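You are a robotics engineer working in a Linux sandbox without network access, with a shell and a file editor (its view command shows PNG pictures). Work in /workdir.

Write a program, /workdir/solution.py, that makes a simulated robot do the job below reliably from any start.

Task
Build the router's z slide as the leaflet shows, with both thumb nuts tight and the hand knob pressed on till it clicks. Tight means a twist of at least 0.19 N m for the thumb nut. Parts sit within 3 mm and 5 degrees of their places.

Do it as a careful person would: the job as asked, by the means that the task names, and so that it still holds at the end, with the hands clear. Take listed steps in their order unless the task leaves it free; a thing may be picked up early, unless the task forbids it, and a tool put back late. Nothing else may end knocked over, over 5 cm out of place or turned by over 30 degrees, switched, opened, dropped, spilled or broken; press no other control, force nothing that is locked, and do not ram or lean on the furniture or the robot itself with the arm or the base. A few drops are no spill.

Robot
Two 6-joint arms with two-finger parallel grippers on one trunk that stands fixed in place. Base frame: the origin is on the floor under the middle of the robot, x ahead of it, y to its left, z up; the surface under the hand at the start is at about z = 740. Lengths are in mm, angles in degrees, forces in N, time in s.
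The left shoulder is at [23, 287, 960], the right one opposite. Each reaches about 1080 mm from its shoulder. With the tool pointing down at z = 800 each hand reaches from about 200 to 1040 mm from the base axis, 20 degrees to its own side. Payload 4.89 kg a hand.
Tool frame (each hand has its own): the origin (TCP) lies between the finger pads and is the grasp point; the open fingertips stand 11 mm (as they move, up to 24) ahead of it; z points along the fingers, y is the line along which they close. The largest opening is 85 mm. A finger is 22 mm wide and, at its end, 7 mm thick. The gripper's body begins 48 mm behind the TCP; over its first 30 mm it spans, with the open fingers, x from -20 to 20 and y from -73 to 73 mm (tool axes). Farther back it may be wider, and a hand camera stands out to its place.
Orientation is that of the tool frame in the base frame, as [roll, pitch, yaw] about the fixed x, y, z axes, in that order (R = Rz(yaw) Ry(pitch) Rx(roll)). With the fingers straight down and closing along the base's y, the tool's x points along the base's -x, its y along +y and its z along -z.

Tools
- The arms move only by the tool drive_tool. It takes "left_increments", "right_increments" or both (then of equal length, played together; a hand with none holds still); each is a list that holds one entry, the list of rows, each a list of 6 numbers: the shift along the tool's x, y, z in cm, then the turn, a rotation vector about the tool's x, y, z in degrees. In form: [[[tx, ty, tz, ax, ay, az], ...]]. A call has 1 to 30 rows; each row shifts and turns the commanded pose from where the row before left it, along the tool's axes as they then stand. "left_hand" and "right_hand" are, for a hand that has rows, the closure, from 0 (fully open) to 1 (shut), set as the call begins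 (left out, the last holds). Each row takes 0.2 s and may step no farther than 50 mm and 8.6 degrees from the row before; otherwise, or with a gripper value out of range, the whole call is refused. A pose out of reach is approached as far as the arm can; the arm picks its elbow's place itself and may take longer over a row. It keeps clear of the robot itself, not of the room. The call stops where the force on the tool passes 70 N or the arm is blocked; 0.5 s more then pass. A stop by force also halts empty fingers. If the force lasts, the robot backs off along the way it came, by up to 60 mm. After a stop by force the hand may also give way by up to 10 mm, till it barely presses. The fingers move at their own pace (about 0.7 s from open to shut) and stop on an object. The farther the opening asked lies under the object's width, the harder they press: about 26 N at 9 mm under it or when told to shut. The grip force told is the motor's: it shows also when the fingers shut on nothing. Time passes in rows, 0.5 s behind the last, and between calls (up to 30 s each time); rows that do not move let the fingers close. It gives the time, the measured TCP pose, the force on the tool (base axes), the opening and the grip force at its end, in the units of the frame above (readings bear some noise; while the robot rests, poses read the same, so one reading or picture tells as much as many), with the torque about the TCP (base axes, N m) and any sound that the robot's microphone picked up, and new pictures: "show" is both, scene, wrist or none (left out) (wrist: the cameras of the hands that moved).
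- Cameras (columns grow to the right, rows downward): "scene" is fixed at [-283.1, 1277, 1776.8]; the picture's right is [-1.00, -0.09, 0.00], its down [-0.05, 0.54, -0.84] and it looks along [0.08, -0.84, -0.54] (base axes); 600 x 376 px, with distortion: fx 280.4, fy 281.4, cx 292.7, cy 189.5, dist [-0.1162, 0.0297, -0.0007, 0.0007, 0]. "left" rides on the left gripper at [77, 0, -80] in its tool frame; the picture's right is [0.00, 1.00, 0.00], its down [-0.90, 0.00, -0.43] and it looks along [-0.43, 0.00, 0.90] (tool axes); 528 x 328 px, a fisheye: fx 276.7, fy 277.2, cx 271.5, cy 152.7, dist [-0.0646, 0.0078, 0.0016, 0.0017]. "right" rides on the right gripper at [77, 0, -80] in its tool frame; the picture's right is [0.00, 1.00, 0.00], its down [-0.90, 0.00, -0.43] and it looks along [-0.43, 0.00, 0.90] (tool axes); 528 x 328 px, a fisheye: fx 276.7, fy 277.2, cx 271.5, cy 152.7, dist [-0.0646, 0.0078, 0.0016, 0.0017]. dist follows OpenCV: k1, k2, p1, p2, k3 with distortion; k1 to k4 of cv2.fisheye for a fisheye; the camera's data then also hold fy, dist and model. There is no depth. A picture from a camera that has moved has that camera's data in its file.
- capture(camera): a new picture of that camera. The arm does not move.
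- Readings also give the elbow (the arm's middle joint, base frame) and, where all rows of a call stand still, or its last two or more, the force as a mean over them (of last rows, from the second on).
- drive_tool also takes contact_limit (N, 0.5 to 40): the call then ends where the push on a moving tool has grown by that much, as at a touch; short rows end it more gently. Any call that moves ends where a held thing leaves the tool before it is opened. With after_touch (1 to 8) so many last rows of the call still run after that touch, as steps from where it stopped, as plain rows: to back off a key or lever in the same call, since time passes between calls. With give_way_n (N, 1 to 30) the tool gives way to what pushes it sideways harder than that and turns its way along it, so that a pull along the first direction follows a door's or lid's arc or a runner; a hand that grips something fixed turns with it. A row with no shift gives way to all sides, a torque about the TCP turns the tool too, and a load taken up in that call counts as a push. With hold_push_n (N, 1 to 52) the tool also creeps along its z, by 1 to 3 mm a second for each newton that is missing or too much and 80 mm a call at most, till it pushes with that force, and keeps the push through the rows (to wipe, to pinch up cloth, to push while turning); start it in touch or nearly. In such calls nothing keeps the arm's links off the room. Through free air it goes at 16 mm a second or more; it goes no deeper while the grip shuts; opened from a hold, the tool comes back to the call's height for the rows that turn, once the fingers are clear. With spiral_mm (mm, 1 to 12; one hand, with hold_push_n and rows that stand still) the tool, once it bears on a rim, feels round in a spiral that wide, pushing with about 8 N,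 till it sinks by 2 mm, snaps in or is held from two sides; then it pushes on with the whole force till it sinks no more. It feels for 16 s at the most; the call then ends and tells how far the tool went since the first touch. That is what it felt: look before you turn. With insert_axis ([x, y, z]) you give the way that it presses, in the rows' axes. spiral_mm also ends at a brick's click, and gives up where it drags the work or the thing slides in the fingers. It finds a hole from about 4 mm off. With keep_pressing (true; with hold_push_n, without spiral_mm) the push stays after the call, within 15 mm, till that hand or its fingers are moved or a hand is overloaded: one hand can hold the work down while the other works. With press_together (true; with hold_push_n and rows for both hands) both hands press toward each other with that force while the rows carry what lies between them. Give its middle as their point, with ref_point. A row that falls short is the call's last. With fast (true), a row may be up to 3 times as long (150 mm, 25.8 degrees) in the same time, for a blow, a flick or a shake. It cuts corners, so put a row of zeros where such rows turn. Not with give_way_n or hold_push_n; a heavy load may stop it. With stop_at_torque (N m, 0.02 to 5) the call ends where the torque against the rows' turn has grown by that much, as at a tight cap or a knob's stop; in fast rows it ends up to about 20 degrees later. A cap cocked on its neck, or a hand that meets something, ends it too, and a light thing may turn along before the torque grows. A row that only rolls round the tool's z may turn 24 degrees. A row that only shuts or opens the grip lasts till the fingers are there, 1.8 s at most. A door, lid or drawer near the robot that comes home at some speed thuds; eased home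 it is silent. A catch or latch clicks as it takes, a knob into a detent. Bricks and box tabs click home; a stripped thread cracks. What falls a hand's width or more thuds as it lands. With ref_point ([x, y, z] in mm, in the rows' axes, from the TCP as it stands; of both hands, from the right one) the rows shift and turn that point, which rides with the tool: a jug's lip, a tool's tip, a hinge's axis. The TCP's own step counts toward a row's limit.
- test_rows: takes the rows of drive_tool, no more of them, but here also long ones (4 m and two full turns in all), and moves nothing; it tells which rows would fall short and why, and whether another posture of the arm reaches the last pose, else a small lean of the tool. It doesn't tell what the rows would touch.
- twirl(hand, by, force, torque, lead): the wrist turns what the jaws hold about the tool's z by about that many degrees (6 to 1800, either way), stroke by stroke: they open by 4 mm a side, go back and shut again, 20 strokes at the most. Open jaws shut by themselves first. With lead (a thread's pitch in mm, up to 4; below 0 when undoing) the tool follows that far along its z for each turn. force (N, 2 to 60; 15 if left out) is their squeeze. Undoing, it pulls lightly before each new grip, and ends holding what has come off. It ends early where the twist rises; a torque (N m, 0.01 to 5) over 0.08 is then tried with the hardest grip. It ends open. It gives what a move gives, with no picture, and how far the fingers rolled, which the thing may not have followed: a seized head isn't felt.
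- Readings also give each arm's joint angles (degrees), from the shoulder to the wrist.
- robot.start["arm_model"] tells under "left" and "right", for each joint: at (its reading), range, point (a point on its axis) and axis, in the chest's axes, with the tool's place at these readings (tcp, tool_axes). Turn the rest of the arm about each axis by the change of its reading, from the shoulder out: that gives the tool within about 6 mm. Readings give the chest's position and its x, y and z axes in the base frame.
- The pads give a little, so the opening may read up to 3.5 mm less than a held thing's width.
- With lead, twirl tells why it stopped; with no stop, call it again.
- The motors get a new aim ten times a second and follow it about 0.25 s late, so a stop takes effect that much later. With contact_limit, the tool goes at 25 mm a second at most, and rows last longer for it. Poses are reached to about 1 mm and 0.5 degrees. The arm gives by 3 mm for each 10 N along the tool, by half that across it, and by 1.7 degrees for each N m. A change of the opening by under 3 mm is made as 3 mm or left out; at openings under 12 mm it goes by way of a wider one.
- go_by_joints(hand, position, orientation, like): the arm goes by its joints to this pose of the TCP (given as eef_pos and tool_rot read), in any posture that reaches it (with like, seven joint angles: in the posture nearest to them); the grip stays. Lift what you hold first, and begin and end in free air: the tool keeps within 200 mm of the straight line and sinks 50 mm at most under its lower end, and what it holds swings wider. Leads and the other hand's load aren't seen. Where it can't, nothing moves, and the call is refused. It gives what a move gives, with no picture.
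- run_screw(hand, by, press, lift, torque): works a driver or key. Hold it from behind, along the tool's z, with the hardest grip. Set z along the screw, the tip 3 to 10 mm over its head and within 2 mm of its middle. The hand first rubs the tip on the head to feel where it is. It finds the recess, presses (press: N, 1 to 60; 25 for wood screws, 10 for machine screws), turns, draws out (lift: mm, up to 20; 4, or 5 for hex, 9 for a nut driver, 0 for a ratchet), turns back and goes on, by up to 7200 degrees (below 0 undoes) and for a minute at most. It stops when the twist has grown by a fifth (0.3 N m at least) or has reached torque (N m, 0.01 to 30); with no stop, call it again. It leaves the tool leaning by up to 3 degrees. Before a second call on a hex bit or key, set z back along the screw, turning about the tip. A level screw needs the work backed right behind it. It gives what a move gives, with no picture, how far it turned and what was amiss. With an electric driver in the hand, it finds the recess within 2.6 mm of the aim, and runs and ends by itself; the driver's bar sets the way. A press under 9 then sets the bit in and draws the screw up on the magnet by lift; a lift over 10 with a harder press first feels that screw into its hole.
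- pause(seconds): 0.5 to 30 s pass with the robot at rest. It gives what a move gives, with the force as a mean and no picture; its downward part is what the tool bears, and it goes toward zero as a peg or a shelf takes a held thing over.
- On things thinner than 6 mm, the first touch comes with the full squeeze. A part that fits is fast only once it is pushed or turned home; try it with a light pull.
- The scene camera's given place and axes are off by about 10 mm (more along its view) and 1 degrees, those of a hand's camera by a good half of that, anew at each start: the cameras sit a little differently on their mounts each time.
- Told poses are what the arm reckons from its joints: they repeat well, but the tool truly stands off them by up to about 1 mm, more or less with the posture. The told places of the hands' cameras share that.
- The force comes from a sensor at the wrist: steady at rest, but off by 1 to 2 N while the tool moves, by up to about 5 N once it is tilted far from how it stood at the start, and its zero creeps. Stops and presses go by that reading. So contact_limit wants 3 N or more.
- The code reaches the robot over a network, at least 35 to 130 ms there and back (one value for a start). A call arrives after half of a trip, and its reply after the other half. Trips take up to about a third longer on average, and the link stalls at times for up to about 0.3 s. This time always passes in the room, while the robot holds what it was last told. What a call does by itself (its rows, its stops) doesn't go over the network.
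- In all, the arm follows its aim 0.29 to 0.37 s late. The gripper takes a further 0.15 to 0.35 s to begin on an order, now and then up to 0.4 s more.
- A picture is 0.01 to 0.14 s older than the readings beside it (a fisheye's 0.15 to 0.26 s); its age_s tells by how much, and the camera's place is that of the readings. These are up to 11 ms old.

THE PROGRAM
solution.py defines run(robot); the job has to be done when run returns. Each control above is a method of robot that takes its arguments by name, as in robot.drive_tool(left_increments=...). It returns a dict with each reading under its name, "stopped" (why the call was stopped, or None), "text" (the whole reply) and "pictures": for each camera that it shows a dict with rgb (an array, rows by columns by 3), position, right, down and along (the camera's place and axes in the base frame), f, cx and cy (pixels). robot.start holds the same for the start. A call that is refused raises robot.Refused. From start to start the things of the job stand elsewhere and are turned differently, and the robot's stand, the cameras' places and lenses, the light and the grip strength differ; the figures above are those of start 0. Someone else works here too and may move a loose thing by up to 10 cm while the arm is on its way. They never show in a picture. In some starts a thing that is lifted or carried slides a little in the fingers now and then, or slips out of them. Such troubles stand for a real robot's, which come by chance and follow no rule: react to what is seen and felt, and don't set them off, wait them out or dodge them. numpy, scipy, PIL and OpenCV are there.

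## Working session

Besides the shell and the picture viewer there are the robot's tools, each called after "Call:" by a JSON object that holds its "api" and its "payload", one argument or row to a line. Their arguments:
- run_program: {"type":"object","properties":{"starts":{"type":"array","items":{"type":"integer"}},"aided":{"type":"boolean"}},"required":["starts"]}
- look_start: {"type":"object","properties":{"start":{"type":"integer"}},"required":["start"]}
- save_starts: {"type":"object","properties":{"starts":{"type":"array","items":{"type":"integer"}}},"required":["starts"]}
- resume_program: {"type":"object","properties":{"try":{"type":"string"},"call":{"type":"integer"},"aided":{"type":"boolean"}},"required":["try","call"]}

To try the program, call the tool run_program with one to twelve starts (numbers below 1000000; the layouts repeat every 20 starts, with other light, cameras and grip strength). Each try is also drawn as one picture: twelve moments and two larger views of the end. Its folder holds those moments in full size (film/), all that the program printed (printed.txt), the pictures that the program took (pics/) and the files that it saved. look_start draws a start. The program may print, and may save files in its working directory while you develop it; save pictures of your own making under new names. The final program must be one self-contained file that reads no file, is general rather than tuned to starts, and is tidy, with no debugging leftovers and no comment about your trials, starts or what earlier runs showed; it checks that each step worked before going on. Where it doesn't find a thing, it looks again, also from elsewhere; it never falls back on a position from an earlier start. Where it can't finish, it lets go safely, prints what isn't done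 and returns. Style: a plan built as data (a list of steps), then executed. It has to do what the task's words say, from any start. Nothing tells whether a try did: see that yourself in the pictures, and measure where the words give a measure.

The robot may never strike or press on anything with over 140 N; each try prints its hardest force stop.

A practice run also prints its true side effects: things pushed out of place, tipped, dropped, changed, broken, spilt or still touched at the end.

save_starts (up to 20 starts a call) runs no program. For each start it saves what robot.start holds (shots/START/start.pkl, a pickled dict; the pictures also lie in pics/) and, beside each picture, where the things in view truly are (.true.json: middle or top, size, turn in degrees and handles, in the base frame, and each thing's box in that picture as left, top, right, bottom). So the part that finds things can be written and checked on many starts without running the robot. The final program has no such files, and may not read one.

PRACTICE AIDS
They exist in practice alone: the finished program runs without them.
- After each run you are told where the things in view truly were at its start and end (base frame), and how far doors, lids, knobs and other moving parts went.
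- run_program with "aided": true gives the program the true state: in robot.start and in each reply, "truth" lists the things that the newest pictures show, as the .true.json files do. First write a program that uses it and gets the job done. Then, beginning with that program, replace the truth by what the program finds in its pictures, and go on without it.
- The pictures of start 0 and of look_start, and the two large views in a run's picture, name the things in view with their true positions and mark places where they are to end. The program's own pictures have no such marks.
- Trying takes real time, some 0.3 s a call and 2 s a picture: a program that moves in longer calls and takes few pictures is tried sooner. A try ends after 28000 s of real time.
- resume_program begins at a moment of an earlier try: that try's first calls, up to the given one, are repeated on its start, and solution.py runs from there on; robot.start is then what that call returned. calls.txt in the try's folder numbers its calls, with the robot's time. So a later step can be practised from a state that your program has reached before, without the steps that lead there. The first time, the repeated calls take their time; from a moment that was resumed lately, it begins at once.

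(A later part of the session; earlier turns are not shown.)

```bash
cd /workdir; cat src/c_1view.py
```

```text
# ---------------------------------------------------------------- pictures

BLUE_TABLE, WOOD, BRASS, RED, GREEN, BLUE, DARK, LIGHT = (1 << bit for bit in range(8))
STEEL = DARK | LIGHT
COLOURS = {"bearing": RED, "rod": STEEL, "buffer": DARK, "carriage": GREEN, "bush": BRASS | WOOD, "screw": STEEL,
           "bridge": STEEL, "nut": RED, "spacer": BLUE, "knob": STEEL,
           "base": WOOD, "rack": WOOD, "board": WOOD, "leaflet": LIGHT}


# Where only a piece of a thing has the colour that gives it away.
TELLTALES = {"bearing": (RED, [disc(20, -3.5, 3.5)]), "screw": (BRASS, SHAPES["screw"][1:]), "nut": (RED, SHAPES["nut"][1:])}

# Circles that show on the top (high) and the underside (low) of a thing.
MARKS = {
    "bearing": [disc(diameter, -3.5, 3.5) for diameter in (8.6, 12, 18)],
    "buffer": [disc(11, -5, 5)],
    "carriage": [disc(diameter, -14, 14, x) for diameter, x in ((16.5, -34), (11, 0), (16.5, 34))],
    "bush": [disc(10.8, -17.5, 17.5)],
    "bridge": [disc(diameter, -7, 7, side * x) for diameter, x in ((10.8, 34), (7.3, 62)) for side in (-1, 1)],
    "nut": [disc(6.5, -7.5, 7.5)],
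    "spacer": [disc(9, -5, 5)],
    "knob": [disc(25, None, 10), disc(8, -10, None)],
    "base": [disc(23.5, None, 34), disc(11.2, None, 34, y=-34), disc(11.2, None, 34, y=34)],
}


def tints(rgb):
    """Brightness, redness and blueness, on a scale on which shadows and gleams change only the first."""
    logs = np.log(cv2.GaussianBlur(rgb, (0, 0), 0.8) + 6)
    return logs[..., 1], logs[..., 0] - logs[..., 1], logs[..., 2] - logs[..., 1]


def colour_classes(rgb):
    """Sorts the pixels by how their colour differs from that of the blue table."""
    light, red, blue = tints(rgb)
    bluish = (blue - red > 0.12) & (np.abs(blue + red + 0.05) < 0.12) & (light > np.log(45))
    if bluish.sum() < 500:
        return np.zeros(light.shape, np.uint8)
    bluish &= blue - red > np.percentile((blue - red)[bluish], 85) - 0.08
    light, red, blue = (channel - np.median(channel[bluish]) for channel in (light, red, blue))
    tests = [(red + blue > 0.18) & (red > 0.3), (blue - red > 0.3) & (blue > 0.08), (red + blue < -0.16) & (red < 0.04),
             blue < -0.63, blue < -0.27, (red - blue > 0.12) & (light < -0.5) | (light < -1.1), red - blue > 0.15]
    return np.select(tests, [RED, BLUE, GREEN, BRASS, WOOD, DARK, LIGHT], BLUE_TABLE).astype(np.uint8)


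class View:
    """A picture from a hand's fisheye camera."""

    def __init__(self, picture, arm):
        self.arm, self.tool, self.opening = arm, (arm.pos, arm.rot), arm.opening
        self.rgb = np.asarray(picture["rgb"], np.float32)
        self.focus = np.array([picture["f"], picture["fy"]])
        self.centre = np.array([picture["cx"], picture["cy"]])
        self.bend = np.r_[np.asarray(picture["dist"])[3::-1], 1]
        axes = np.array([picture["right"], picture["down"], picture["along"]], float).T
        self.told = np.array(picture["position"], float), Rotation.from_matrix(axes).as_matrix()
        self.classes = colour_classes(self.rgb)
        light, red, blue = tints(self.rgb)
        self.matt = np.dstack([20 * light, 200 * (blue - red), 50 * (blue + red)])
        self.set_mount(arm.mount)
        self.find_blind_spots()

    def set_mount(self, mount):
        """Corrects the told place of the camera by a shift and a turn in its own axes."""
        pos, rot = self.told
        self.mount = mount
        self.eye = pos + rot @ mount[:3]
        self.axes = rot @ Rotation.from_rotvec(mount[3:], degrees=True).as_matrix()

    def project(self, points):
        local = (points - self.eye) @ self.axes
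        off = np.hypot(local[..., 0], local[..., 1]) + 1e-9
        angle = np.minimum(np.arctan2(off, local[..., 2]), 1.6)
        return local[..., :2] * (angle * np.polyval(self.bend, angle ** 2) / off)[..., None] * self.focus + self.centre

    def paint(self, image, points, value, grow):
        corners = cv2.convexHull(np.round(self.project(points) * 16).astype(np.int32))
        cv2.fillConvexPoly(image, corners, value, shift=4)
        cv2.polylines(image, [corners], True, value, 2 * grow, shift=4)

    def find_blind_spots(self):
        """Marks where the picture shows the fingers or the lens's rim."""
        rows, columns = np.indices(self.rgb.shape[:2])
        blind = (np.hypot(columns - self.centre[0], rows - self.centre[1]) > 265).astype(np.uint8)
        cloud, tip = hand_cloud(self.opening), tip_ahead(self.opening)
        for side, (front, back) in product((-1, 1), ((tip + 1, tip - 36), (tip - 33, -49))):
            piece = cloud[(cloud[:, 1] * side > self.opening / 2 - 1) & (cloud[:, 2] < front) & (cloud[:, 2] > back)]
            self.paint(blind, self.tool[0] + piece @ self.tool[1].T, 1, 1)
        blind[0] = blind[-14:] = blind[:, [0, -1]] = 1
        self.blind = blind > 0

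    def index(self, points):
        pixels = np.clip(np.round(self.project(points)), 0, np.array(self.rgb.shape[1::-1]) - 1).astype(int)
        return pixels[..., 1], pixels[..., 0]

    def known_layer(self, things):
        """For each pixel: how high the known thing is that covers it, and whether that explains its colour."""
        tops = np.zeros(self.classes.shape, np.float32)
        allowed = np.zeros_like(self.classes)
        for thing in things:
            for number, hull in enumerate(thing.hulls):
                cover = np.zeros_like(allowed)
                self.paint(cover, hull, 1, 1)
                np.maximum(tops, cover * hull[:, 2].max(), out=tops)
                light = number == 0 and thing.kind in FIXTURES or thing.kind == "base" or thing.is_standing_shaft
                steel = LIGHT if thing.kind == "bearing" and thing.fitted else STEEL
                allowed |= cover * np.uint8(WOOD | LIGHT if light else steel | COLOURS[thing.kind])
        return tops, (self.classes & allowed) > 0

    def find_edges(self, points, tangents, reach, gleams):
        """Finds the expected edges. Those of a gleaming thing are told by their tint, where that is clear."""
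        found, normals, strength = self.search(self.rgb, points, tangents, reach)
        if gleams:
            by_tint, _, clearness = self.search(self.matt, points, tangents, reach)
            clear = clearness > 0.9
            found[clear], strength[clear] = by_tint[clear], np.maximum(strength, clearness)[clear]
        return found, normals, strength

    def search(self, image, points, tangents, reach):
        """Looks across each expected edge for the change of colour. Returns pixels, normals and strengths."""
        pixels = self.project(points)
        along = self.project(points + 0.1 * tangents) - pixels
        along /= np.linalg.norm(along, axis=1, keepdims=True) + 1e-9
        normals = along[:, ::-1] * [-1, 1]
        offsets = np.arange(-reach - 1, reach + 1.01, 0.25)
        profile = 0
        for beside in (-1, 0, 1):
            grid = ((pixels + beside * along)[:, None] + offsets[:, None] * normals[:, None]).astype(np.float32)
            profile = profile + cv2.remap(image, grid[..., 0], grid[..., 1], cv2.INTER_CUBIC) / 3
        slope = 4 * np.linalg.norm(ndimage.gaussian_filter1d(profile, 2, axis=1, order=1, mode="nearest"), axis=2)
        before, peak, after = slope[:, 3:-5], slope[:, 4:-4], slope[:, 5:-3]
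        worth = np.where((peak >= before) & (peak >= after), peak, 0) * np.exp(-(offsets[4:-4] / reach) ** 2)
        best = np.arange(len(points)), worth.argmax(1)
        bump = np.clip(0.5 * (before - after)[best] / ((before - 2 * peak + after)[best] - 1e-6), -1, 1)
        found = pixels + (offsets[4:-4][best[1]] + 0.25 * bump)[:, None] * normals
        return found, normals, np.clip((peak[best] - 2) / 8, 0, 1) * (worth[best] > 0)


# ---------------------------------------------------------------- fitting shapes to edges

def edge_lines(solid, eye):
    """Points and tangents along those edges of a solid that are turned to the eye."""
    eye = eye - [solid.x, solid.y, 0]
    if solid.radius:
        count = int(10 + 2 * solid.radius)
        angles = np.arange(count) * 2 * np.pi / count
        normals = np.c_[np.cos(angles), np.sin(angles)]
        ring = solid.radius * normals
    else:
        ring, normals = [], []
        for normal in np.array([[1, 0], [-1, 0], [0, 1], [0, -1]]):
            half = np.array([solid.half_x, solid.half_y])
            length = half @ np.abs(normal[::-1]) - 4
            for share in np.linspace(-1, 1, int(length / 3) + 2):
                ring.append(normal * half + share * length * normal[::-1])
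                normals.append(normal)
        ring, normals = np.array(ring), np.array(normals)
    facing = ((eye[:2] - ring) * normals).sum(1) / np.linalg.norm(eye)
    lines = []
    for z, side in ((solid.high, 1), (solid.low, -1)):
        if z is not None:
            seen = (facing > 0.12) | (side * (eye[2] - z) > 0)
            lines.append(np.c_[ring, np.full(len(ring), z), -normals[:, 1], normals[:, 0], 0 * facing][seen])
    distance = np.hypot(*eye[:2])
    if solid.radius and None not in solid and distance > max(1.5 * solid.radius, 0.15 * abs(eye[2])):
        heights = np.linspace(solid.low, solid.high, int((solid.high - solid.low) / 4) + 3)[1:-1]
        for side in (-1, 1):
            x, y = solid.radius * about_z(heading(eye) + side * np.degrees(np.arccos(solid.radius / distance)))[:2, 0]
            lines.append([[x, y, z, 0, 0, 1] for z in heights])
    return np.vstack(lines + [np.zeros((0, 6))]) + [solid.x, solid.y, 0, 0, 0, 0]


def hidden(points, eye, things):
    """Which of the points lie behind one of the things."""
    ways = (eye - points) / np.linalg.norm(eye - points, axis=1, keepdims=True)
    samples = points[:, None] + np.r_[1.5:8:1.5, 9:150:4][:, None] * ways[:, None]
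    low, high = samples.min((0, 1)), samples.max((0, 1))
    covered = np.zeros(len(points), bool)
    for thing in things:
        local = (samples - thing.pos) @ thing.rot
        for solid, hull in zip(SHAPES[thing.kind], thing.hulls):
            if (hull.max(0) > low).all() and (hull.min(0) < high).all():
                covered |= (depth_in(solid, local) > 0.25).any(1)
    return covered


def visible_edges(thing, view, others):
    """The edges of the thing that the view shows: points and tangents in the thing's frame."""
    eye = (view.eye - thing.pos) @ thing.rot
    lines = [edge_lines(solid, eye) for solid in SHAPES[thing.kind]]
    for mark in MARKS.get(thing.kind, []):
        face = mark._replace(low=None) if eye[2] > 0 else mark._replace(high=None)
        if abs(eye[2]) > thing.half_height + 0.2 * np.linalg.norm(eye) * (thing.kind != "base"):
            lines.append(edge_lines(face, eye))
    lines = np.vstack(lines)
    points = thing.at(lines[:, :3])
    lines = lines[~view.blind[view.index(points)] & ~hidden(points, view.eye, [thing, *others])]
    return lines[:, :3], lines[:, 3:]


def fit_edges(thing, views, leeway, others=(), reaches=(4, 3, 2, 1.5), axes=np.eye(3), calibrate=False):
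    """Moves the thing till its edges lie on those in the views. Returns it and how well it fits (0 to 1).

    leeway tells by how much it may be off: three shifts and three turns in the given axes.
    With calibrate, the mount of the views' camera is fitted along with it.
    """
    spread = np.r_[leeway, [8, 8, 12, 1, 1, 1] if calibrate else []] + 1e-3
    first = np.r_[np.zeros(6), views[0].arm.mount if calibrate else []]

    def posed(values):
        if calibrate:
            for view in views:
                view.set_mount(values[6:])
        turn = Rotation.from_rotvec(axes @ values[3:6], degrees=True).as_matrix()
        return Thing(thing.kind, thing.pos + axes @ values[:3], turn @ thing.rot)

    def misses(values):
        moved = posed(values)
        return np.concatenate([((view.project(moved.at(points)) - found) * normals).sum(1)
                               for view, points, found, normals, _ in seen])

    values, gleams = first, thing.kind in SHAFTS and not thing.is_standing_shaft
    for reach in reaches:
        moved, seen = posed(values), []
        for view in views:
            points, tangents = visible_edges(moved, view, others)
            if len(points):
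                seen.append((view, points, *view.find_edges(moved.at(points), tangents @ moved.rot.T, reach, gleams)))
        if not seen:
            return thing, 0.0
        strength = np.concatenate([entry[4] for entry in seen])
        miss = misses(values)
        slopes = np.array([misses(values + 0.01 * unit) - miss for unit in np.eye(len(values))]).T / 0.01
        change = np.zeros(len(values))
        for _ in range(6):
            weights = strength / (1 + ((miss + slopes @ change) * 3 / reach) ** 2) ** 2
            change = -np.linalg.solve(slopes.T * weights @ slopes + np.diag(spread ** -2.0),
                                      slopes.T * weights @ miss + values / spread ** 2)
        values = values + change
    quality = (strength * np.exp(-misses(values) ** 2 / 0.8)).sum() / (len(strength) + 5)
    return posed(values), float(quality)


def colour_match(thing, views, others=()):
    """The share of the thing that has its colour in the views. Upright steel faces mirror what is under them.

    The brass of the screw is so thin that some of it always blurs into other colours.
    """
    colours, solids = TELLTALES.get(thing.kind, (COLOURS[thing.kind], SHAPES[thing.kind]))
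    if thing.kind == "rod" and thing.is_standing_shaft:
        is_on_table = thing.points[:, 2].min() < TABLE + 4
        colours, solids = (STEEL, [disc(8, 59, 61)]) if is_on_table else (STEEL | WOOD, solids)
    points = np.vstack([outline(grown(solid, -solid.radius / 4 or -4, -0.3 - (solid.high - solid.low) / 50)) for solid in solids])
    if thing.kind == "bridge":
        heights = thing.at(points)[:, 2]
        points = points[heights > heights.max() - 9]
    hits = []
    for view in views:
        facing = points[:, 2] * ((view.eye - thing.pos) @ thing.rot[:, 2]) > 0
        spots = thing.at(points[facing] if thing.kind == "bearing" else points)
        index = view.index(spots[~hidden(spots, view.eye, others)])
        hits += list((view.classes[index] & colours > 0)[~view.blind[index]])
    return min(sum(hits) / (len(hits) + 2) * (1.4 if thing.kind == "screw" else 1), 1)


# ---------------------------------------------------------------- finding things by colour

FIXTURES = ("board", "base", "rack")
SYMMETRIC = ("bearing", "rod", "buffer", "spacer", "carriage")
TILT_WHEN_LYING = {"bush": 83, "screw": 94.5}
RACK_HOLES = (-55, 0, 55)

# merit: how well the thing's edges and colours agree with the pictures, from 0 to 1.
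Sighting = namedtuple("Sighting", "merit thing")


def clear_of_leaflet(points, known):
    """Which of the points lie before the leaflet or well beside it."""
    clear = np.ones(points.shape[:-1], bool)
    for thing in known:
        if thing.kind == "leaflet":
            local = (points - thing.pos) @ thing.rot
            clear &= (local[..., 0] < 8) | (np.abs(local[..., 1]) > 230)
    return clear


class Map:
    """What a set of views shows over a rectangle of the table, at any height."""

    def __init__(self, views, known, middle, half, cell):
        self.views, self.cell = views, cell
        steps = [np.arange(-extent, extent + 0.1, cell) + centre for centre, extent in zip(middle, half)]
        self.grid = np.stack(np.meshgrid(*steps, indexing="ij"), -1)
        relief = Relief([thing for thing in known if thing.kind in FIXTURES or thing.fitted], 0)
        relief.map = cv2.morphologyEx(relief.map, cv2.MORPH_OPEN, np.ones((25, 25)))
        self.ground = relief.under(self.grid)
        self.open = clear_of_leaflet(np.dstack([self.grid, self.ground]), known)
        self.weights = [np.float32(250 / np.linalg.norm(np.dstack([self.grid, self.ground]) - view.eye, axis=2)) ** 3
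                        for view in views]
        self.pixels = {}
        self.layers = [view.known_layer(known) for view in views]

    def explain(self, thing):
        """Takes one more thing as known."""
        for view, (tops, explained) in zip(self.views, self.layers):
            more_tops, more_explained = view.known_layer([thing])
            np.maximum(tops, more_tops, out=tops)
            explained |= more_explained

    def pixels_at(self, height):
        """For each view, the pixel that shows each cell at this height. The last few heights are kept."""
        if height not in self.pixels:
            points = np.dstack([self.grid, self.ground + height])
            self.pixels = dict(list(self.pixels.items())[-4:])
            self.pixels[height] = [np.ravel_multi_index(view.index(points), view.blind.shape).astype(np.int32)
                                   for view in self.views]
        return self.pixels[height]

    def share(self, colours, height):
        """How many of the views show one of the colours at each cell, this high over the ground."""
        height = 2 * self.cell * round(height / 2 / self.cell)
        votes = total = 0
        for view, (tops, explained), index, weight in zip(self.views, self.layers, self.pixels_at(height), self.weights):
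            match = view.classes & colours > 0
            weight = weight * (~view.blind.take(index) & (tops.take(index) < self.ground + height + 10))
            votes = votes + weight * (match & ~explained).take(index)
            total = total + weight * np.where(match & explained, np.float32(0.3), np.float32(1)).take(index)
        return votes / (total + 0.04)

    def table_top(self):
        """The corners of the blue table top, as far as the map goes."""
        blue = cv2.erode((self.share(BLUE_TABLE, 0) > 0.7).astype(np.uint8), np.ones((7, 7)))
        return cv2.convexHull(self.grid[blue > 0].astype(np.float32))[:, 0]

    def distances(self, hulls, size):
        """How far each cell of a square lies from the hulls, which are told from its middle."""
        image = np.ones((2 * size + 1, 2 * size + 1), np.uint8)
        for hull in hulls:
            corners = cv2.convexHull(np.round((hull[:, 1::-1] / self.cell + size) * 16).astype(np.int32))
            cv2.fillConvexPoly(image, corners, 0, shift=4)
        return cv2.distanceTransform(image, cv2.DIST_L2, 3) * self.cell

    def template(self, thing):
        """The heights at which a thing is widest, and a kernel of where its colour is and is not."""
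        hulls = thing.hulls
        levels = max(hulls, key=lambda hull: np.ptp(hull[:, 0]) * np.ptp(hull[:, 1]))[:, 2]
        heights = (levels.min(), levels.max()) if thing.tilt % 180 < 1 else (levels.mean(),)
        if thing.kind in FIXTURES or thing.is_standing_shaft or not thing.is_round and thing.tilt > 45:
            heights = (levels.max(),)
        if thing.kind == "leaflet":
            heights, hulls = (0,), [thing.at(outline(block(16, 420, 0, 0, x=14)))]
        size = int((max(np.abs(hull[:, :2]).max() for hull in hulls) + 12) / self.cell)
        offsets = (np.moveaxis(np.indices((2 * size + 1,) * 2), 0, -1) - size) * self.cell
        away = self.distances(hulls, size)
        inside, around = away == 0, (away > 1.5) & (away < 8)
        if thing.kind == "bearing" and thing.tilt < 45:
            radius = np.linalg.norm(offsets, axis=2)
            heights, inside, around = heights[1:], np.abs(radius - 7.5) < 1.6, (radius < 3.5) | (np.abs(radius - 13) < 2)
        if thing.kind == "base":
            from_block = self.distances(hulls[1:2], size)
            inside, around = inside & (from_block > 8), around | (from_block == 0)
        if thing.kind == "leaflet":
            around = (away > 4) & (away < 20) & (offsets @ thing.rot[:2, 0] < 20)
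        return heights, (inside / inside.sum() - around / around.sum()).astype(np.float32)

    def scores(self, stances, within):
        """How well a thing in each stance would explain the colours, at each cell within a polygon."""
        allowed = np.zeros(self.ground.shape, np.uint8)
        cv2.fillConvexPoly(allowed, np.round((within - self.grid[0, 0])[:, ::-1] / self.cell).astype(np.int32), 1)
        shares, scores = {}, np.zeros((len(stances), *allowed.shape), np.float32)
        for stance, layer in zip(stances, scores):
            heights, kernel = self.template(stance)
            key = tuple(np.round(heights))
            if key not in shares:
                shares[key] = np.min([self.share(COLOURS[stance.kind], height) for height in key], 0)
            layer += (allowed & self.open) * cv2.filter2D(shares[key], -1, kernel, borderType=cv2.BORDER_REPLICATE)
        return scores

    def placed(self, stance, scores):
        """The best of the scores, and the stance moved to its cell."""
        cell = np.unravel_index(scores.argmax(), scores.shape)
        return float(scores[cell]), Thing(stance.kind, stance.pos + np.r_[self.grid[cell], self.ground[cell]], stance.rot)

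    def best(self, stances, within):
        scores = self.scores(stances, within)
        return max(map(self.placed, stances, scores), key=lambda found: found[0])

    def candidates(self, stances, within, count, least=0.3):
        """The likeliest places of a thing; for each, its likeliest stances there."""
        scores = self.scores(stances, within)
        for _ in range(count):
            score, thing = self.placed(stances[0], scores.max(0))
            if score < least:
                return
            distance = np.linalg.norm(self.grid - thing.pos[:2], axis=2)
            near, best = distance < 20, {}
            for stance, layer in zip(stances, scores):
                found = self.placed(stance, layer * near)
                turn = heading(stance.rot[:, 2]) % 360 // 180 if 45 < stance.tilt < 135 else 0
                key = round(stance.tilt), round(stance.pos[2]), turn
                best[key] = max(best.get(key, found), found, key=lambda entry: entry[0])
            yield [thing for other, thing in sorted(best.values(), key=lambda entry: -entry[0])[:7] if other > 0.4 * score]
            scores[:, distance < max(np.ptp(thing.points[:, :2], axis=0).max() / 2, 16)] = 0


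class Volume:
    """How much the views speak for a kind of part being at each point over the table."""

    CELL, SIZE = 3, (200, 280, 66)

    def __init__(self, views, known, table, kind):
        self.kind, self.relief = kind, Relief(known, 5)
        self.corner = np.r_[next(thing for thing in known if thing.kind == "base").pos[:2] - [300, 420], TABLE]
        grid = self.corner + self.CELL * np.moveaxis(np.indices((*self.SIZE[:2], 1))[..., 0], 0, -1)
        on_table = cv2.fillConvexPoly(np.zeros(self.SIZE[:2], np.uint8), np.int32((table - self.corner[:2])[:, ::-1] / self.CELL), 1) > 0
        on_table &= clear_of_leaflet(grid, known)
        colours, mirrored = COLOURS[kind] | BRASS * (kind == "screw"), WOOD * (COLOURS[kind] == STEEL)
        votes, total = np.zeros((2, *self.SIZE), np.float32)
        for view in views:
            tops, explained = view.known_layer(known)
            tops[view.blind] = np.inf
            backed = np.zeros_like(explained)
            backed[view.index(grid[on_table])] = True
            telling = (view.classes & colours > 0) & ndimage.binary_closing(backed, iterations=4) & ~explained
            says = np.where(view.classes & (colours | mirrored) > 0, telling, -1)
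            for level in range(self.SIZE[2]):
                points = grid + [0, 0, self.CELL * level]
                index = view.index(points)
                weight = (tops[index] < points[..., 2] + 10) * (250 / np.linalg.norm(points - view.eye, axis=2)) ** 2
                votes[..., level] += weight * says[index]
                total[..., level] += weight
        self.evidence = np.pad((on_table[..., None] * votes / (total + 1))[1:-1, 1:-1, 1:-1], 1, constant_values=-1)

    def at(self, points):
        cells = np.clip(np.round((points - self.corner) / self.CELL).astype(int), 0, np.array(self.SIZE) - 1)
        return self.evidence[cells[..., 0], cells[..., 1], cells[..., 2]]

    def guesses(self, count):
        """The likeliest poses of the part, in any attitude: many are drawn, and the best are varied further."""
        chance = np.random.default_rng(0)
        inside, around = (chance.permutation(np.vstack([outline(grown(solid, by, by / 2)) for solid in SHAPES[self.kind]]))[:80] for by in (-2, 6))
        inside *= np.linspace([1, 1, 0], [1, 1, 1], len(inside)) ** 0.5 if self.kind in SHAFTS else 1

        def scores(places, turns):
            body, skin = (places[:, None] + points @ turns.inv().as_matrix() for points in (inside, around))
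            afloat = (body[..., 2] - self.relief.under(body)).min(1)
            return self.at(body).mean(1) - 0.3 * self.at(skin).mean(1) - np.clip(afloat - 6, 0, None) / 40

        odds = np.clip(ndimage.uniform_filter(self.evidence, 2), 0, None).astype(float).ravel() ** 2 + 1e-12
        seeds = np.unravel_index(chance.choice(len(odds), 30000, p=odds / odds.sum()), self.SIZE)
        usual = Rotation.from_matrix([stance.rot for stance in stances(self.kind)])
        turns = Rotation.concatenate([usual[chance.choice(len(usual), 10000)], Rotation.from_euler("z", np.arange(10000.0)[:, None]),
                                      Rotation.from_quat(chance.normal(size=(10000, 4)))])
        places = self.corner + self.CELL * np.transpose(seeds) - turns.apply(chance.choice(inside, 30000))
        best = np.argsort(-scores(places, turns))[:300]
        for spread in (8, 6, 5, 4, 3, 2, 1.5, 1):
            noise = chance.normal(0, spread, (2, len(best), 30, 3)) * (np.arange(30) > 0)[:, None]
            parents = np.repeat(best, 30)
            places = places[parents] + 0.6 * noise[0].reshape(-1, 3)
            turns = Rotation.from_rotvec(noise[1].reshape(-1, 3), degrees=True) * turns[parents]
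            merits = scores(places, turns)
            best = merits.reshape(-1, 30).argmax(1) + 30 * np.arange(len(best))
        found = []
        for number in best[np.argsort(-merits[best])]:
            if len(found) < count and all(np.linalg.norm(places[number] - other.pos) > 25 for other in found):
                found.append(Thing(self.kind, places[number], turns[number].as_matrix()))
                found[-1].rot = top_up(found[-1])
        return found


def top_up(part):
    """The part's axes. Of two like ends, the one that is higher or nearer to the robot counts as its top."""
    return part.rot * [1, -1, -1] if part.kind in SYMMETRIC and part.rot[2, 2] < 0.5 * part.rot[0, 2] else part.rot


def square(middle, half):
    return np.asarray(middle)[:2] + np.array([[-1, -1], [1, -1], [1, 1], [-1, 1]]) * half


def resting(kind, yaw=0.0, tilt=0.0, roll=0.0, lift=0.0):
    """A thing at the origin that lies on a level ground, its axis tilted towards the yaw."""
    thing = Thing(kind, np.zeros(3), Rotation.from_euler("xyz", [roll, tilt, yaw], degrees=True).as_matrix())
    thing.pos[2] = lift - thing.points[:, 2].min()
    return thing


def stances(kind):
    """The ways in which a loose part can lie."""
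    if kind in ("carriage", "bridge"):
        ways = [(0, 0), (0, 90)] + [(90, 0)] * (kind == "carriage")
        return [resting(kind, yaw, tilt, roll) for tilt, roll in ways for yaw in range(0, 180, 6)]
    lying = [resting(kind, yaw, TILT_WHEN_LYING.get(kind, 90))
             for yaw in range(0, 180 if kind in SYMMETRIC else 360, 5 if kind in SHAFTS else 30)]
    if kind in SHAFTS:
        return lying
    if kind == "bearing":
        return [resting(kind, lift=lift) for lift in (0, 4, 8)] + lying
    return [resting(kind)] + [resting(kind, 0, 180)] * (kind not in SYMMETRIC) + lying
```

```bash
cd /workdir; cat src/c_2find.py
```

```text
def in_rack(kind, rack, y):
    return Thing(kind, rack.at([0, y, SHAFTS[kind]]), np.eye(3))


def near(thing, others):
    return [other for other in others if np.linalg.norm((other.pos - thing.pos)[:2]) < 260]


def best_views(thing, views, others, count):
    """Those of the views that show the thing best."""
    points = thing.points[::7]

    def worth(view):
        seen = ~view.blind[view.index(points)] & ~hidden(points, view.eye, others)
        return seen.mean() / np.linalg.norm(view.eye - thing.pos) ** 2

    return sorted(views, key=worth)[-count:]


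def spin_of(thing):
    """The leeway of a thing's turn about the vertical, where that shows at all."""
    return 0 if thing.is_round and not 8 < thing.tilt < 172 else 15


def plausibility(thing, others):
    """1, or less as the thing would lie deep in the table or in another. An upright one may stand in a hole."""
    depth = TABLE - thing.points[:, 2].min()
    for other in others:
        solids = SHAPES[other.kind][:1 if other.kind == "board" else None] * (other.kind != "leaflet")
        if thing.is_standing_shaft:
            solids = solids[2:] * (other.kind == "base")
        elif thing.tilt <= 20:
            solids = solids[:1] * (other.kind in FIXTURES)
        local = (thing.points - other.pos) @ other.rot
        depth = max([depth] + [depth_in(solid, local).max() for solid in solids])
    return 1 - 0.1 * np.clip(depth - 1.5, 0, 4)


def propped(thing):
    """The thing with one side lifted, as where it has come to lie on something."""
    along = heading(thing.rot[:, 2 if thing.is_round else 0])
    sideways = [] if thing.kind in SHAFTS else product((90, 270), (20,))
    for yaw, angle in [*product((0, 180), (7, 14, 22)), *sideways] if thing.is_long else product(range(0, 360, 60), (20,)):
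        turn = Rotation.from_rotvec(angle * about_z(along + yaw)[:, 1], degrees=True).as_matrix()
        leaning = Thing(thing.kind, thing.pos.copy(), turn @ thing.rot)
        leaning.pos[2] += thing.points[:, 2].min() - leaning.points[:, 2].min()
        yield leaning


def settle(guess, views, others, thorough=False):
    """Fits a part to the views, first as it would rest on a level ground, then as it may lean."""
    others = near(guess, others)
    views = best_views(guess, views, others, 4 + thorough)
    thing, quality = fit_edges(guess, views, [4, 4, 0.1, 0, 0, spin_of(guess)], others, (6, 4, 3, 2, 1.5))
    quality *= plausibility(thing, others)
    starts = [thing] if guess.kind in ("bearing", *SHAFTS) or quality < 0.5 else []
    if thorough and starts and not guess.is_standing_shaft:
        starts += propped(thing)
    to_beat = quality + 0.06
    for start in starts:
        leeway = [3, 3, 0.1 if guess.is_standing_shaft else 3, 8, 8, spin_of(guess)]
        leaning, better = fit_edges(start, views, leeway, others, (4, 3, 2, 2, 1.5, 1.5))
        better *= plausibility(leaning, others)
        if better > to_beat:
            thing, quality, to_beat = leaning, better, better
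    return Sighting(quality * colour_match(thing, views, others), thing)


def variants(rough):
    """The poses that a rough guess at a part may stand for."""
    kind, both_ways = rough.kind, [rough.rot, rough.rot * [1, -1, -1]][:1 + (rough.kind not in SYMMETRIC)]
    if kind in SHAFTS:
        return [Thing(kind, rough.at([0, 0, slide]), rot) for slide in (0, 8, -8, 16, -16) for rot in both_ways]
    if rough.is_round:
        return [Thing(kind, rough.pos, rot) for rot in both_ways + [stance.rot for stance in stances(kind)]]
    return [Thing(kind, rough.pos, rough.rot @ resting(kind, roll=roll).rot) for roll in range(0, 180, 30)]


def fit_freely(rough, views, others):
    """Fits a part that may have caught on something, at any height and in any attitude."""
    others = near(rough, others)
    views, lean, sightings = best_views(rough, views, others, 6), 5 * rough.is_long, []
    for guess in variants(rough):
        seen, _ = fit_edges(guess, views, [5, 5, 5, lean, lean, spin_of(guess)], others, (12, 9, 7, 5, 4, 3))
        seen, quality = fit_edges(seen, views, [3, 3, 3, 10, 10, spin_of(guess)], others, (4, 3, 2, 2, 1.5, 1.5))
        sightings.append(Sighting(0.9 * quality * plausibility(seen, others) * colour_match(seen, views, others), seen))
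    return best_of(sightings)


def sided(bridge, lead, views, others):
    """The bridge with its top on the side where the pocket shows. One that stands on edge is taken to be as supposed."""
    turned = Thing(bridge.kind, bridge.pos, bridge.rot * [1, -1, -1])
    if 40 < bridge.tilt < 140:
        return bridge if bridge.rot[:, 2] @ lead.rot[:, 2] > 0 else turned
    up, down = (bridge, turned) if bridge.tilt < 90 else (turned, bridge)
    _, quality = fit_edges(Thing("pocket", up.pos, up.rot), views, [0.5, 0.5, 0, 0, 0, 0], others, (2, 1.5))
    return up if quality > 0.25 else down


def grounded(part, others):
    """The part, let down if it seems to hover level just over the base or the slide."""
    ground = np.median(Relief(others, 0).under(part.points))
    gap = part.points[:, 2].min() - ground
    is_hovering = ground > TABLE + 10 and part.tilt < 8 and 0 < gap < 7
    return Thing(part.kind, part.pos - [0, 0, gap * is_hovering], part.rot)


def by_the_leaflet(kind, views, leaflet, others):
    """Guesses at a shaft that has rolled against the leaflet, where it shows only as a bulge of the white foot."""
    plan, (across, along) = Map(views, others, leaflet.pos[:2], (200, 300), 2), np.mgrid[-26:10:0.5, -290:291]
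    cells = (leaflet.at(np.dstack([across, along, 0 * along]))[..., :2] - plan.grid[0, 0]) / plan.cell
    blue = ndimage.map_coordinates(plan.share(BLUE_TABLE, 0), np.moveaxis(cells, -1, 0), order=1) > 0.5
    foot = np.where(blue[:8].all(0), 0.5 * blue.sum(0) - 26, np.nan)
    deepest, middle = 3, None
    for at in range(85, len(foot) - 85, 2):
        before, body, after = (foot[at + first:at + last] for first, last in ((-85, -68), (-58, 58), (68, 85)))
        if all(np.isfinite(piece).mean() > 0.6 for piece in (before, body, after)):
            depth = min(np.nanmean(before), np.nanmean(after)) - np.nanmean(body)
            if depth > deepest:
                deepest, middle = depth, leaflet.at([np.nanmedian(body) + 2.5, along[0, at], 0])
    lying = [resting(kind, heading(leaflet.rot[:, 1]) + turn, TILT_WHEN_LYING.get(kind, 90)) for turn in (0, 180)]
    return [stance.carried_by(middle, np.eye(3)) for stance in lying if middle is not None]


def best_of(sightings):
    return max(sightings, key=lambda sighting: sighting.merit, default=Sighting(0.0, None))


def in_jaws(held, own, beside, others):
    """How a part sits in the jaws, from the hand's own view and those from beside it.

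    Views from much the same side tell only a large slide along their line of sight.
    """
    (tcp, tool), views = own.tool, [own, *beside]
    part = held.carried_by(tcp, tool)
    others = near(part, others)
    ray = (part.pos - own.eye) / np.linalg.norm(part.pos - own.eye)
    across = np.cross(tool[:, 1], ray)
    unmoved, _ = fit_edges(part, [own], [1, 0.3, 0, 0, 0.5, 0], others, (3, 2, 1.5), np.c_[across, np.cross(ray, across), ray])

    def slid_by(shift, turn):
        pad = np.array([0, 0, 12.0])
        slid = held.seen_from(pad - shift, np.eye(3)).carried_by(pad, Rotation.from_euler("y", turn, degrees=True).as_matrix())
        seen, quality = fit_edges(slid.carried_by(tcp, tool), views, [3, 0.4, 3, 0, 5, 0], others, (6, 4, 3, 2, 1.5), tool)
        likelihood = max(1 - 0.01 * np.linalg.norm(seen.pos - part.pos), 0.8)
        return Sighting(likelihood * quality * colour_match(seen, views, others), seen)

    shifts = [(x, 0, z) for x, z in product((-5, 0, 5), (-4, 0, 4, 9, 15, 22)) if z < GRIPS[held.kind].depth]
    sightings = [slid_by(shift, turn) for shift, turn in product(shifts, (-8, 0, 8) if held.is_long else (0,))]
    if held.kind in SHAFTS and best_of(sightings).merit < 0.35:
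        sightings += [slid_by(-down * tool[2], turn) for down, turn in product(range(0, 36, 5), range(-24, 25, 4))]
    merit, seen = best_of(sightings)
    moved = np.linalg.norm(seen.at([0, 0, -seen.half_height]) - unmoved.at([0, 0, -seen.half_height]))
    is_clear = any(moved > 6 or ray @ (part.pos - view.eye) < 0.6 * np.linalg.norm(part.pos - view.eye) for view in beside)
    return (seen if merit > 0.25 and is_clear else unmoved).seen_from(tcp, tool)


def look_pose(target, distance, yaw, slant):
    """The pose of a hand whose camera looks at the target, slanted from the vertical."""
    axes = tool_axes(yaw, slant - 25.5)
    return np.r_[target - axes @ (CAMERA_AT + distance * np.array([-0.43, 0, 0.903])), yaw, slant - 25.5]


# ---------------------------------------------------------------- looking

# Where the left hand looks (the right one mirrors it): x, y and z from the base; distance, yaw, slant.
TOUR = [(-140, 240, 0, 310, 0, 5), (90, 270, 0, 330, 0, 22), (90, 40, 0, 310, -45, 22), (-110, 0, 0, 300, 0, 10)]
CALIBRATION = [(0, 0, 50, 215, yaw, 22) for yaw in (60, 0, -60)]
ROUND_BASE = [(0, 30, 30, 230, -100, 25), (-20, 30, 30, 230, -20, 35), (30, 20, 30, 250, 0, -12)]
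# How a look gives way where it must: farther off, flatter, turned.
DODGES = sorted(product((0, 25, 50, 90, 140), (0, 5, 10, 16, 23, 31, 40, -8, -16), (0, 15, -15, 30, -30, 50, -50, 75, -75, 110, -110)),
                key=lambda dodge: dodge[0] / 4 + abs(dodge[1]) + abs(dodge[2]) / 2)
SEARCH_ORDER = ("screw", "carriage", "bridge", "rod", "knob", "bush", "nut", "bearing", "spacer", "buffer")


class Eyes:
    """Takes pictures with the hands' cameras, and keeps the bench's list of things true to them."""

    def __init__(self, bench):
        self.bench = bench
        self.table = None
        self.doubtful = []
        self.wanted = Counter(step.part for step in PLAN)
        self.surveys = 0

    def look_at(self, arm, target, distance, yaw, slant, thing=None):
        """A list with a view of the target, from as near to the wished place as the arm gets and the thing shows."""
        room, cloud = self.bench.room_for(arm), hand_cloud(85)
        poses = (look_pose(target, distance + farther, yaw + turn, slant + flatter) for farther, flatter, turn in DODGES)
        poses = (pose for pose in poses if arm.reaches(pose) and room.floor(pose, cloud, 14) + 14 < pose[2])
        if thing:
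            poses = self.in_sight(thing, poses)
        for pose in islice(poses, 6):
            if self.bench.way(arm, pose, 85) is not None:
                try:
                    self.bench.travel(arm, pose, 85)
                    return [arm.look()]
                except Mishap as mishap:
                    print(f"On the way to look: {mishap}")
        return []

    def in_sight(self, thing, poses):
        """The same poses, but those last from which the thing is partly hidden."""
        top = thing.points[thing.points[:, 2] > thing.pos[2]][::3]
        others, worse = near(thing, self.bench.things(but=thing)), []
        for pose in poses:
            share = hidden(top, pose[:3] + tool_axes(*pose[3:]) @ CAMERA_AT, others).mean()
            if share < 0.2:
                yield pose
            else:
                worse.append((round(share, 1), len(worse), pose))
        yield from (pose for *_, pose in sorted(worse))

    def look_round(self, arm, stops, shift=(0, 0, 0), turn=0):
        base = self.bench.fixtures["base"]
        return [view for x, y, z, distance, yaw, slant in stops
                for view in self.look_at(arm, base.at([x, y * arm.sign, z]) + shift, distance, yaw * arm.sign + turn, slant)]

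    def arm_for(self, place):
        """The arm that is best placed to look there."""
        return min(self.bench.arms, key=lambda arm: abs(place[1] - 420 * arm.sign) - 100 * (not arm.is_home))

    # -- the first look

    def get_bearings(self, pictures):
        """Finds the fixtures, learns how the cameras sit on the hands, and finds the parts."""
        bench = self.bench
        views = [View(pictures[arm.side], arm) for arm in bench.arms]
        for x, y in ((540, 150), (680, 220), (440, 300)):
            for arm in bench.arms:
                bench.travel(arm, np.array([x, y * arm.sign, 1090, 0, 0.0]), 85)
                views.append(arm.look())
            if self.find_fixtures(views):
                break
        else:
            raise Mishap("the base, the rack, the pegboard and the leaflet were not all found")
        bench.parts = [in_rack("screw", bench.fixtures["rack"], y) for y in RACK_HOLES]
        for arm in bench.arms:
            arm.skyline = Relief([*bench.things(), heap_on(bench.fixtures["base"])], 45)
        views = [view for arm in bench.arms for view in self.calibrate(arm)]
        bench.fixtures["base"] = Thing("base", np.mean([arm.base.pos for arm in bench.arms], 0), bench.arms[0].base.rot)
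        self.find_fixtures(views, {"base": bench.fixtures["base"]})
        bench.parts = []
        self.sort_out(views)

    def find_fixtures(self, views, known=None):
        """Returns whether all of them were found."""
        fixtures = dict(known or {})
        for kind in (*FIXTURES, "leaflet"):
            if kind not in fixtures:
                within = square(fixtures["base"].pos, 290) if "base" in fixtures else square([750, 0], 450)
                plan = Map(views, list(fixtures.values()), within.mean(0), np.ptp(within, axis=0) / 2 + 150, 4)
                yaws = range(-39, 40) if kind == "leaflet" else range(-88, 90, 4)
                score, fixtures[kind] = plan.best([resting(kind, yaw) for yaw in yaws], within)
                if score < 0.28:
                    return False
                if known and kind != "leaflet":
                    fixtures[kind], _ = fit_edges(fixtures[kind], views, [5, 5, 0, 0, 0, 4], (), (6, 4, 3, 2))
        self.bench.fixtures = fixtures
        return True

    def calibrate(self, arm):
        """Fits the camera's mount and the base's place, as this arm reckons it, to views from all sides."""
        views = self.look_round(arm, TOUR)
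        for turn in (0, 20, -20):
            views += self.look_round(arm, CALIBRATION, turn=turn)
            base = self.bench.fixtures["base"]
            plan = Map(views[-4:], [], base.pos[:2], (120, 170), 2)
            _, base = plan.best([resting("base", heading(base.rot[:, 0]) + yaw) for yaw in range(-10, 11, 2)], square(base.pos, 40))
            arm.base, quality = fit_edges(base, views[2:], [15, 15, 0, 0, 0, 4], (), (12, 12, 8, 8, 5, 5, 3, 2, 1.5), calibrate=True)
            if quality > 0.55:
                arm.mount = views[-1].mount
                for view in views:
                    view.set_mount(arm.mount)
                    view.find_blind_spots()
                return views
        raise Mishap(f"the {arm.side} camera does not show the base as it should be")

    # -- loose parts

    def survey(self, extra=()):
        """Looks over the whole table again, each time from other places; and round the base, if a part is missed.

        extra names kinds of which one more is looked for, since a listed one may be something else.
        """
        self.wanted = Counter([*(step.part for step in PLAN), *extra])
        self.surveys += 1
        shift, turn = about_z(140 * self.surveys) @ [40, 0, 0], (0, 25, -25)[self.surveys % 3]
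        arms = sorted(self.bench.arms, key=lambda arm: arm.is_home)
        views = [view for arm in arms for view in self.look_round(arm, TOUR, shift, turn)]
        if not views:
            raise Mishap("no hand can get to look over the table")
        self.sort_out(views)
        if any(map(self.missing, SEARCH_ORDER)):
            self.search(arms[::-1], turn / 2, views)

    def search(self, arms, turn, views):
        """Looks for missed parts from close round the base, and then in any attitude and at any height."""
        views = [view for arm in arms for view in self.look_round(arm, ROUND_BASE, turn=turn)] + views
        plan = self.sort_out(views)
        for kind in filter(self.missing, SEARCH_ORDER):
            known = self.bench.things()
            guesses = Volume(views, known, self.table, kind).guesses(5)
            self.take_stock(plan, [[fit_freely(guess, views, known).thing] for guess in guesses], 0.3)

    def sort_out(self, views):
        """Renews the list of loose parts from the views: first where parts were or belong, then anywhere. Returns their map."""
        bench = self.bench
        former = bench.loose_parts
        homes = [in_rack(kind, bench.fixtures["rack"], y) for kind, y in product(SHAFTS, RACK_HOLES)]
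        bench.parts, self.doubtful = [part for part in bench.parts if part.fitted], []
        plan = Map(views, bench.things(), bench.fixtures["base"].at([20, 0, 0])[:2], (320, 450), 2)
        if self.table is None:
            self.table = plan.table_top()
        for leads, least in ((former, 0.18), (homes, 0.3)):
            for kind in filter(self.missing, SEARCH_ORDER):
                self.take_stock(plan, [[part] for part in leads if part.kind == kind], least)
        for kind in filter(self.missing, SEARCH_ORDER):
            self.take_stock(plan, plan.candidates(stances(kind), self.table, self.missing(kind) + 3), 0.3)
        if self.missing("rod"):
            on_its_way = square((bench.fixtures["base"].pos + bench.fixtures["rack"].pos) / 2, 170)
            self.take_stock(plan, plan.candidates([resting("rod")], on_its_way, 4, least=0.2), 0.35)
        for kind in filter(self.missing, SHAFTS):
            leaflet = bench.fixtures["leaflet"]
            self.take_stock(plan, [by_the_leaflet(kind, views, leaflet, bench.things(but=leaflet))], 0.3)
        return plan

    def missing(self, kind):
        return max(self.wanted[kind] - sum(part.kind == kind for part in self.bench.parts), 0)

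    def take_stock(self, plan, places, least):
        """Lists the parts that the map's views show at the places, each of which is a list of guesses."""
        sightings = [best_of(settle(guess, plan.views, self.bench.things()) for guess in guesses) for guesses in places]
        for merit, part in sorted(sightings, key=lambda sighting: -sighting.merit):
            if merit > 0.12 and self.is_new(part):
                if merit > least and self.missing(part.kind):
                    self.bench.parts.append(part)
                    plan.explain(part)
                else:
                    self.doubtful.append(part)

    def is_new(self, part):
        return all(np.linalg.norm(part.pos - other.pos) > 12 for other in self.bench.parts)

    def each(self, kind, order):
        """Yields the loose parts of a kind, each after a close look at it."""
        leads = sorted(self.bench.loose_parts, key=order) + self.doubtful
        return filter(None, (self.check_on(lead) for lead in leads if lead.kind == kind))

    def check_on(self, lead):
        """Replaces a supposed part by what a close look shows. Returns that, or None."""
        merit, part = self.examine(lead)
        for things in (self.doubtful, self.bench.parts):
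            if lead in things:
                things.remove(lead)
        if merit < (0.3 if lead.kind in SHAFTS else 0.36) or not self.is_new(part):
            return None
        part.rot = top_up(part)
        self.bench.parts.append(part)
        return part

    def examine(self, lead):
        """Looks at a supposed part from three sides, and from more if it lies or is not clear."""
        arm, others = self.arm_for(lead.pos), self.bench.things(but=lead)
        distance, half = np.ptp(lead.points, axis=0).max() / 2 + np.array([150, 45])
        views, sighting = [], Sighting(0.0, None)
        for sides in (((50, 28), (0, 8), (-50, 28)), ((0, 45), (0, -12))):
            views += [view for yaw, slant in sides for view in self.look_at(arm, lead.pos, distance, yaw, slant, lead)]
            guesses = [lead]
            if views and not lead.is_standing_shaft:
                plan = Map(views, others, lead.pos[:2], (half, half), 1)
                guesses += sum(plan.candidates(stances(lead.kind), square(lead.pos, 30 if lead.is_long else 18), 1, least=0.15), [])
            sighting = best_of(settle(guess, views, others, thorough=True) for guess in guesses if views)
            if sighting.merit < 0.1 or lead.is_standing_shaft or sighting.merit > 0.45 and sighting.thing.tilt < 40:
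                break
        if 0.1 < sighting.merit < 0.4 and not lead.is_standing_shaft:
            sighting = best_of([sighting, fit_freely(sighting.thing, views, others)])
        if views and lead.kind == "bridge":
            return sighting._replace(thing=sided(sighting.thing, lead, views, others))
        if views and lead.kind == "bearing":
            return sighting._replace(thing=grounded(sighting.thing, others))
        return sighting

    def confirm(self, arm, part):
        """Looks at the part from just over it, and corrects its place for this arm."""
        views, others = [arm.look()], near(part, self.bench.things(but=part))
        seen, quality = fit_edges(part, views, [2, 2, 0, 0, 0, spin_of(part) / 10], others, (7, 5, 3, 2, 1.5))
        if quality * colour_match(seen, views, others) < 0.25 or np.linalg.norm(seen.pos - part.pos) > 5:
            raise Mishap(f"the {part.kind} is no longer where it was")
        part.pos, part.rot = seen.pos, seen.rot

    # -- parts in the hand and in their places

    def check_held(self, arm):
        """Looks with both cameras how the part sits in the jaws."""
        other = self.bench.other(arm)
        lines = (arm.pose[3] + turn for turn in ((70, -70) if arm.held.is_long else (0,)))
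        yaw = np.clip(min(((line + 55 * other.sign + 90) % 180 - 90 for line in lines), key=abs), -55, 55) - 55 * other.sign
        beside = self.look_at(other, arm.held.carried_by(arm.pos, arm.rot).pos, 250, yaw, 64)
        own = arm.look()
        self.bench.park(other)
        for view in beside:
            view.eye = view.eye + arm.base.pos - other.base.pos
        arm.held = in_jaws(arm.held, own, beside, arm.fingers + self.bench.things())

    def over_seat(self, step):
        """The step's part, if it is seen in its place or on the way down to it. A rod's height shows only roughly."""
        arm = self.arm_for(seated(step, self.bench.fixtures["base"]).pos)
        seat, views = seated(step, arm.base), []
        others, lowest = near(seat, self.bench.things()), -NUT_RUN * (step.then == "tighten")
        for yaw, slant, least in ((20, 45, 0.4), (-20, 45, 0.38), (0, 30, 0.35)):
            self.bench.parts.append(seat)
            views += self.look_at(arm, seat.pos, 200, yaw, slant)
            self.bench.parts.remove(seat)
            merit, part = Sighting(0, None)
            for above in np.arange(lowest, step.mouth + seat.half_height - step.seat + 2, 3):
                guess = seated(step, arm.base, above)
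                if views and colour_match(guess, views, others) > 0.4:
                    seen, quality = fit_edges(guess, views, [1, 1, 1.5, 0, 0, spin_of(guess) / 10], others, (4, 3, 2, 1.5))
                    merit, part = best_of([Sighting(merit, part), Sighting(quality * colour_match(seen, views, others), seen)])
            if merit > least and part.pos[2] > seat.pos[2] + lowest - 3:
                return seat if step.part == "rod" and part.pos[2] < seat.pos[2] + 10 else part
        return None
```

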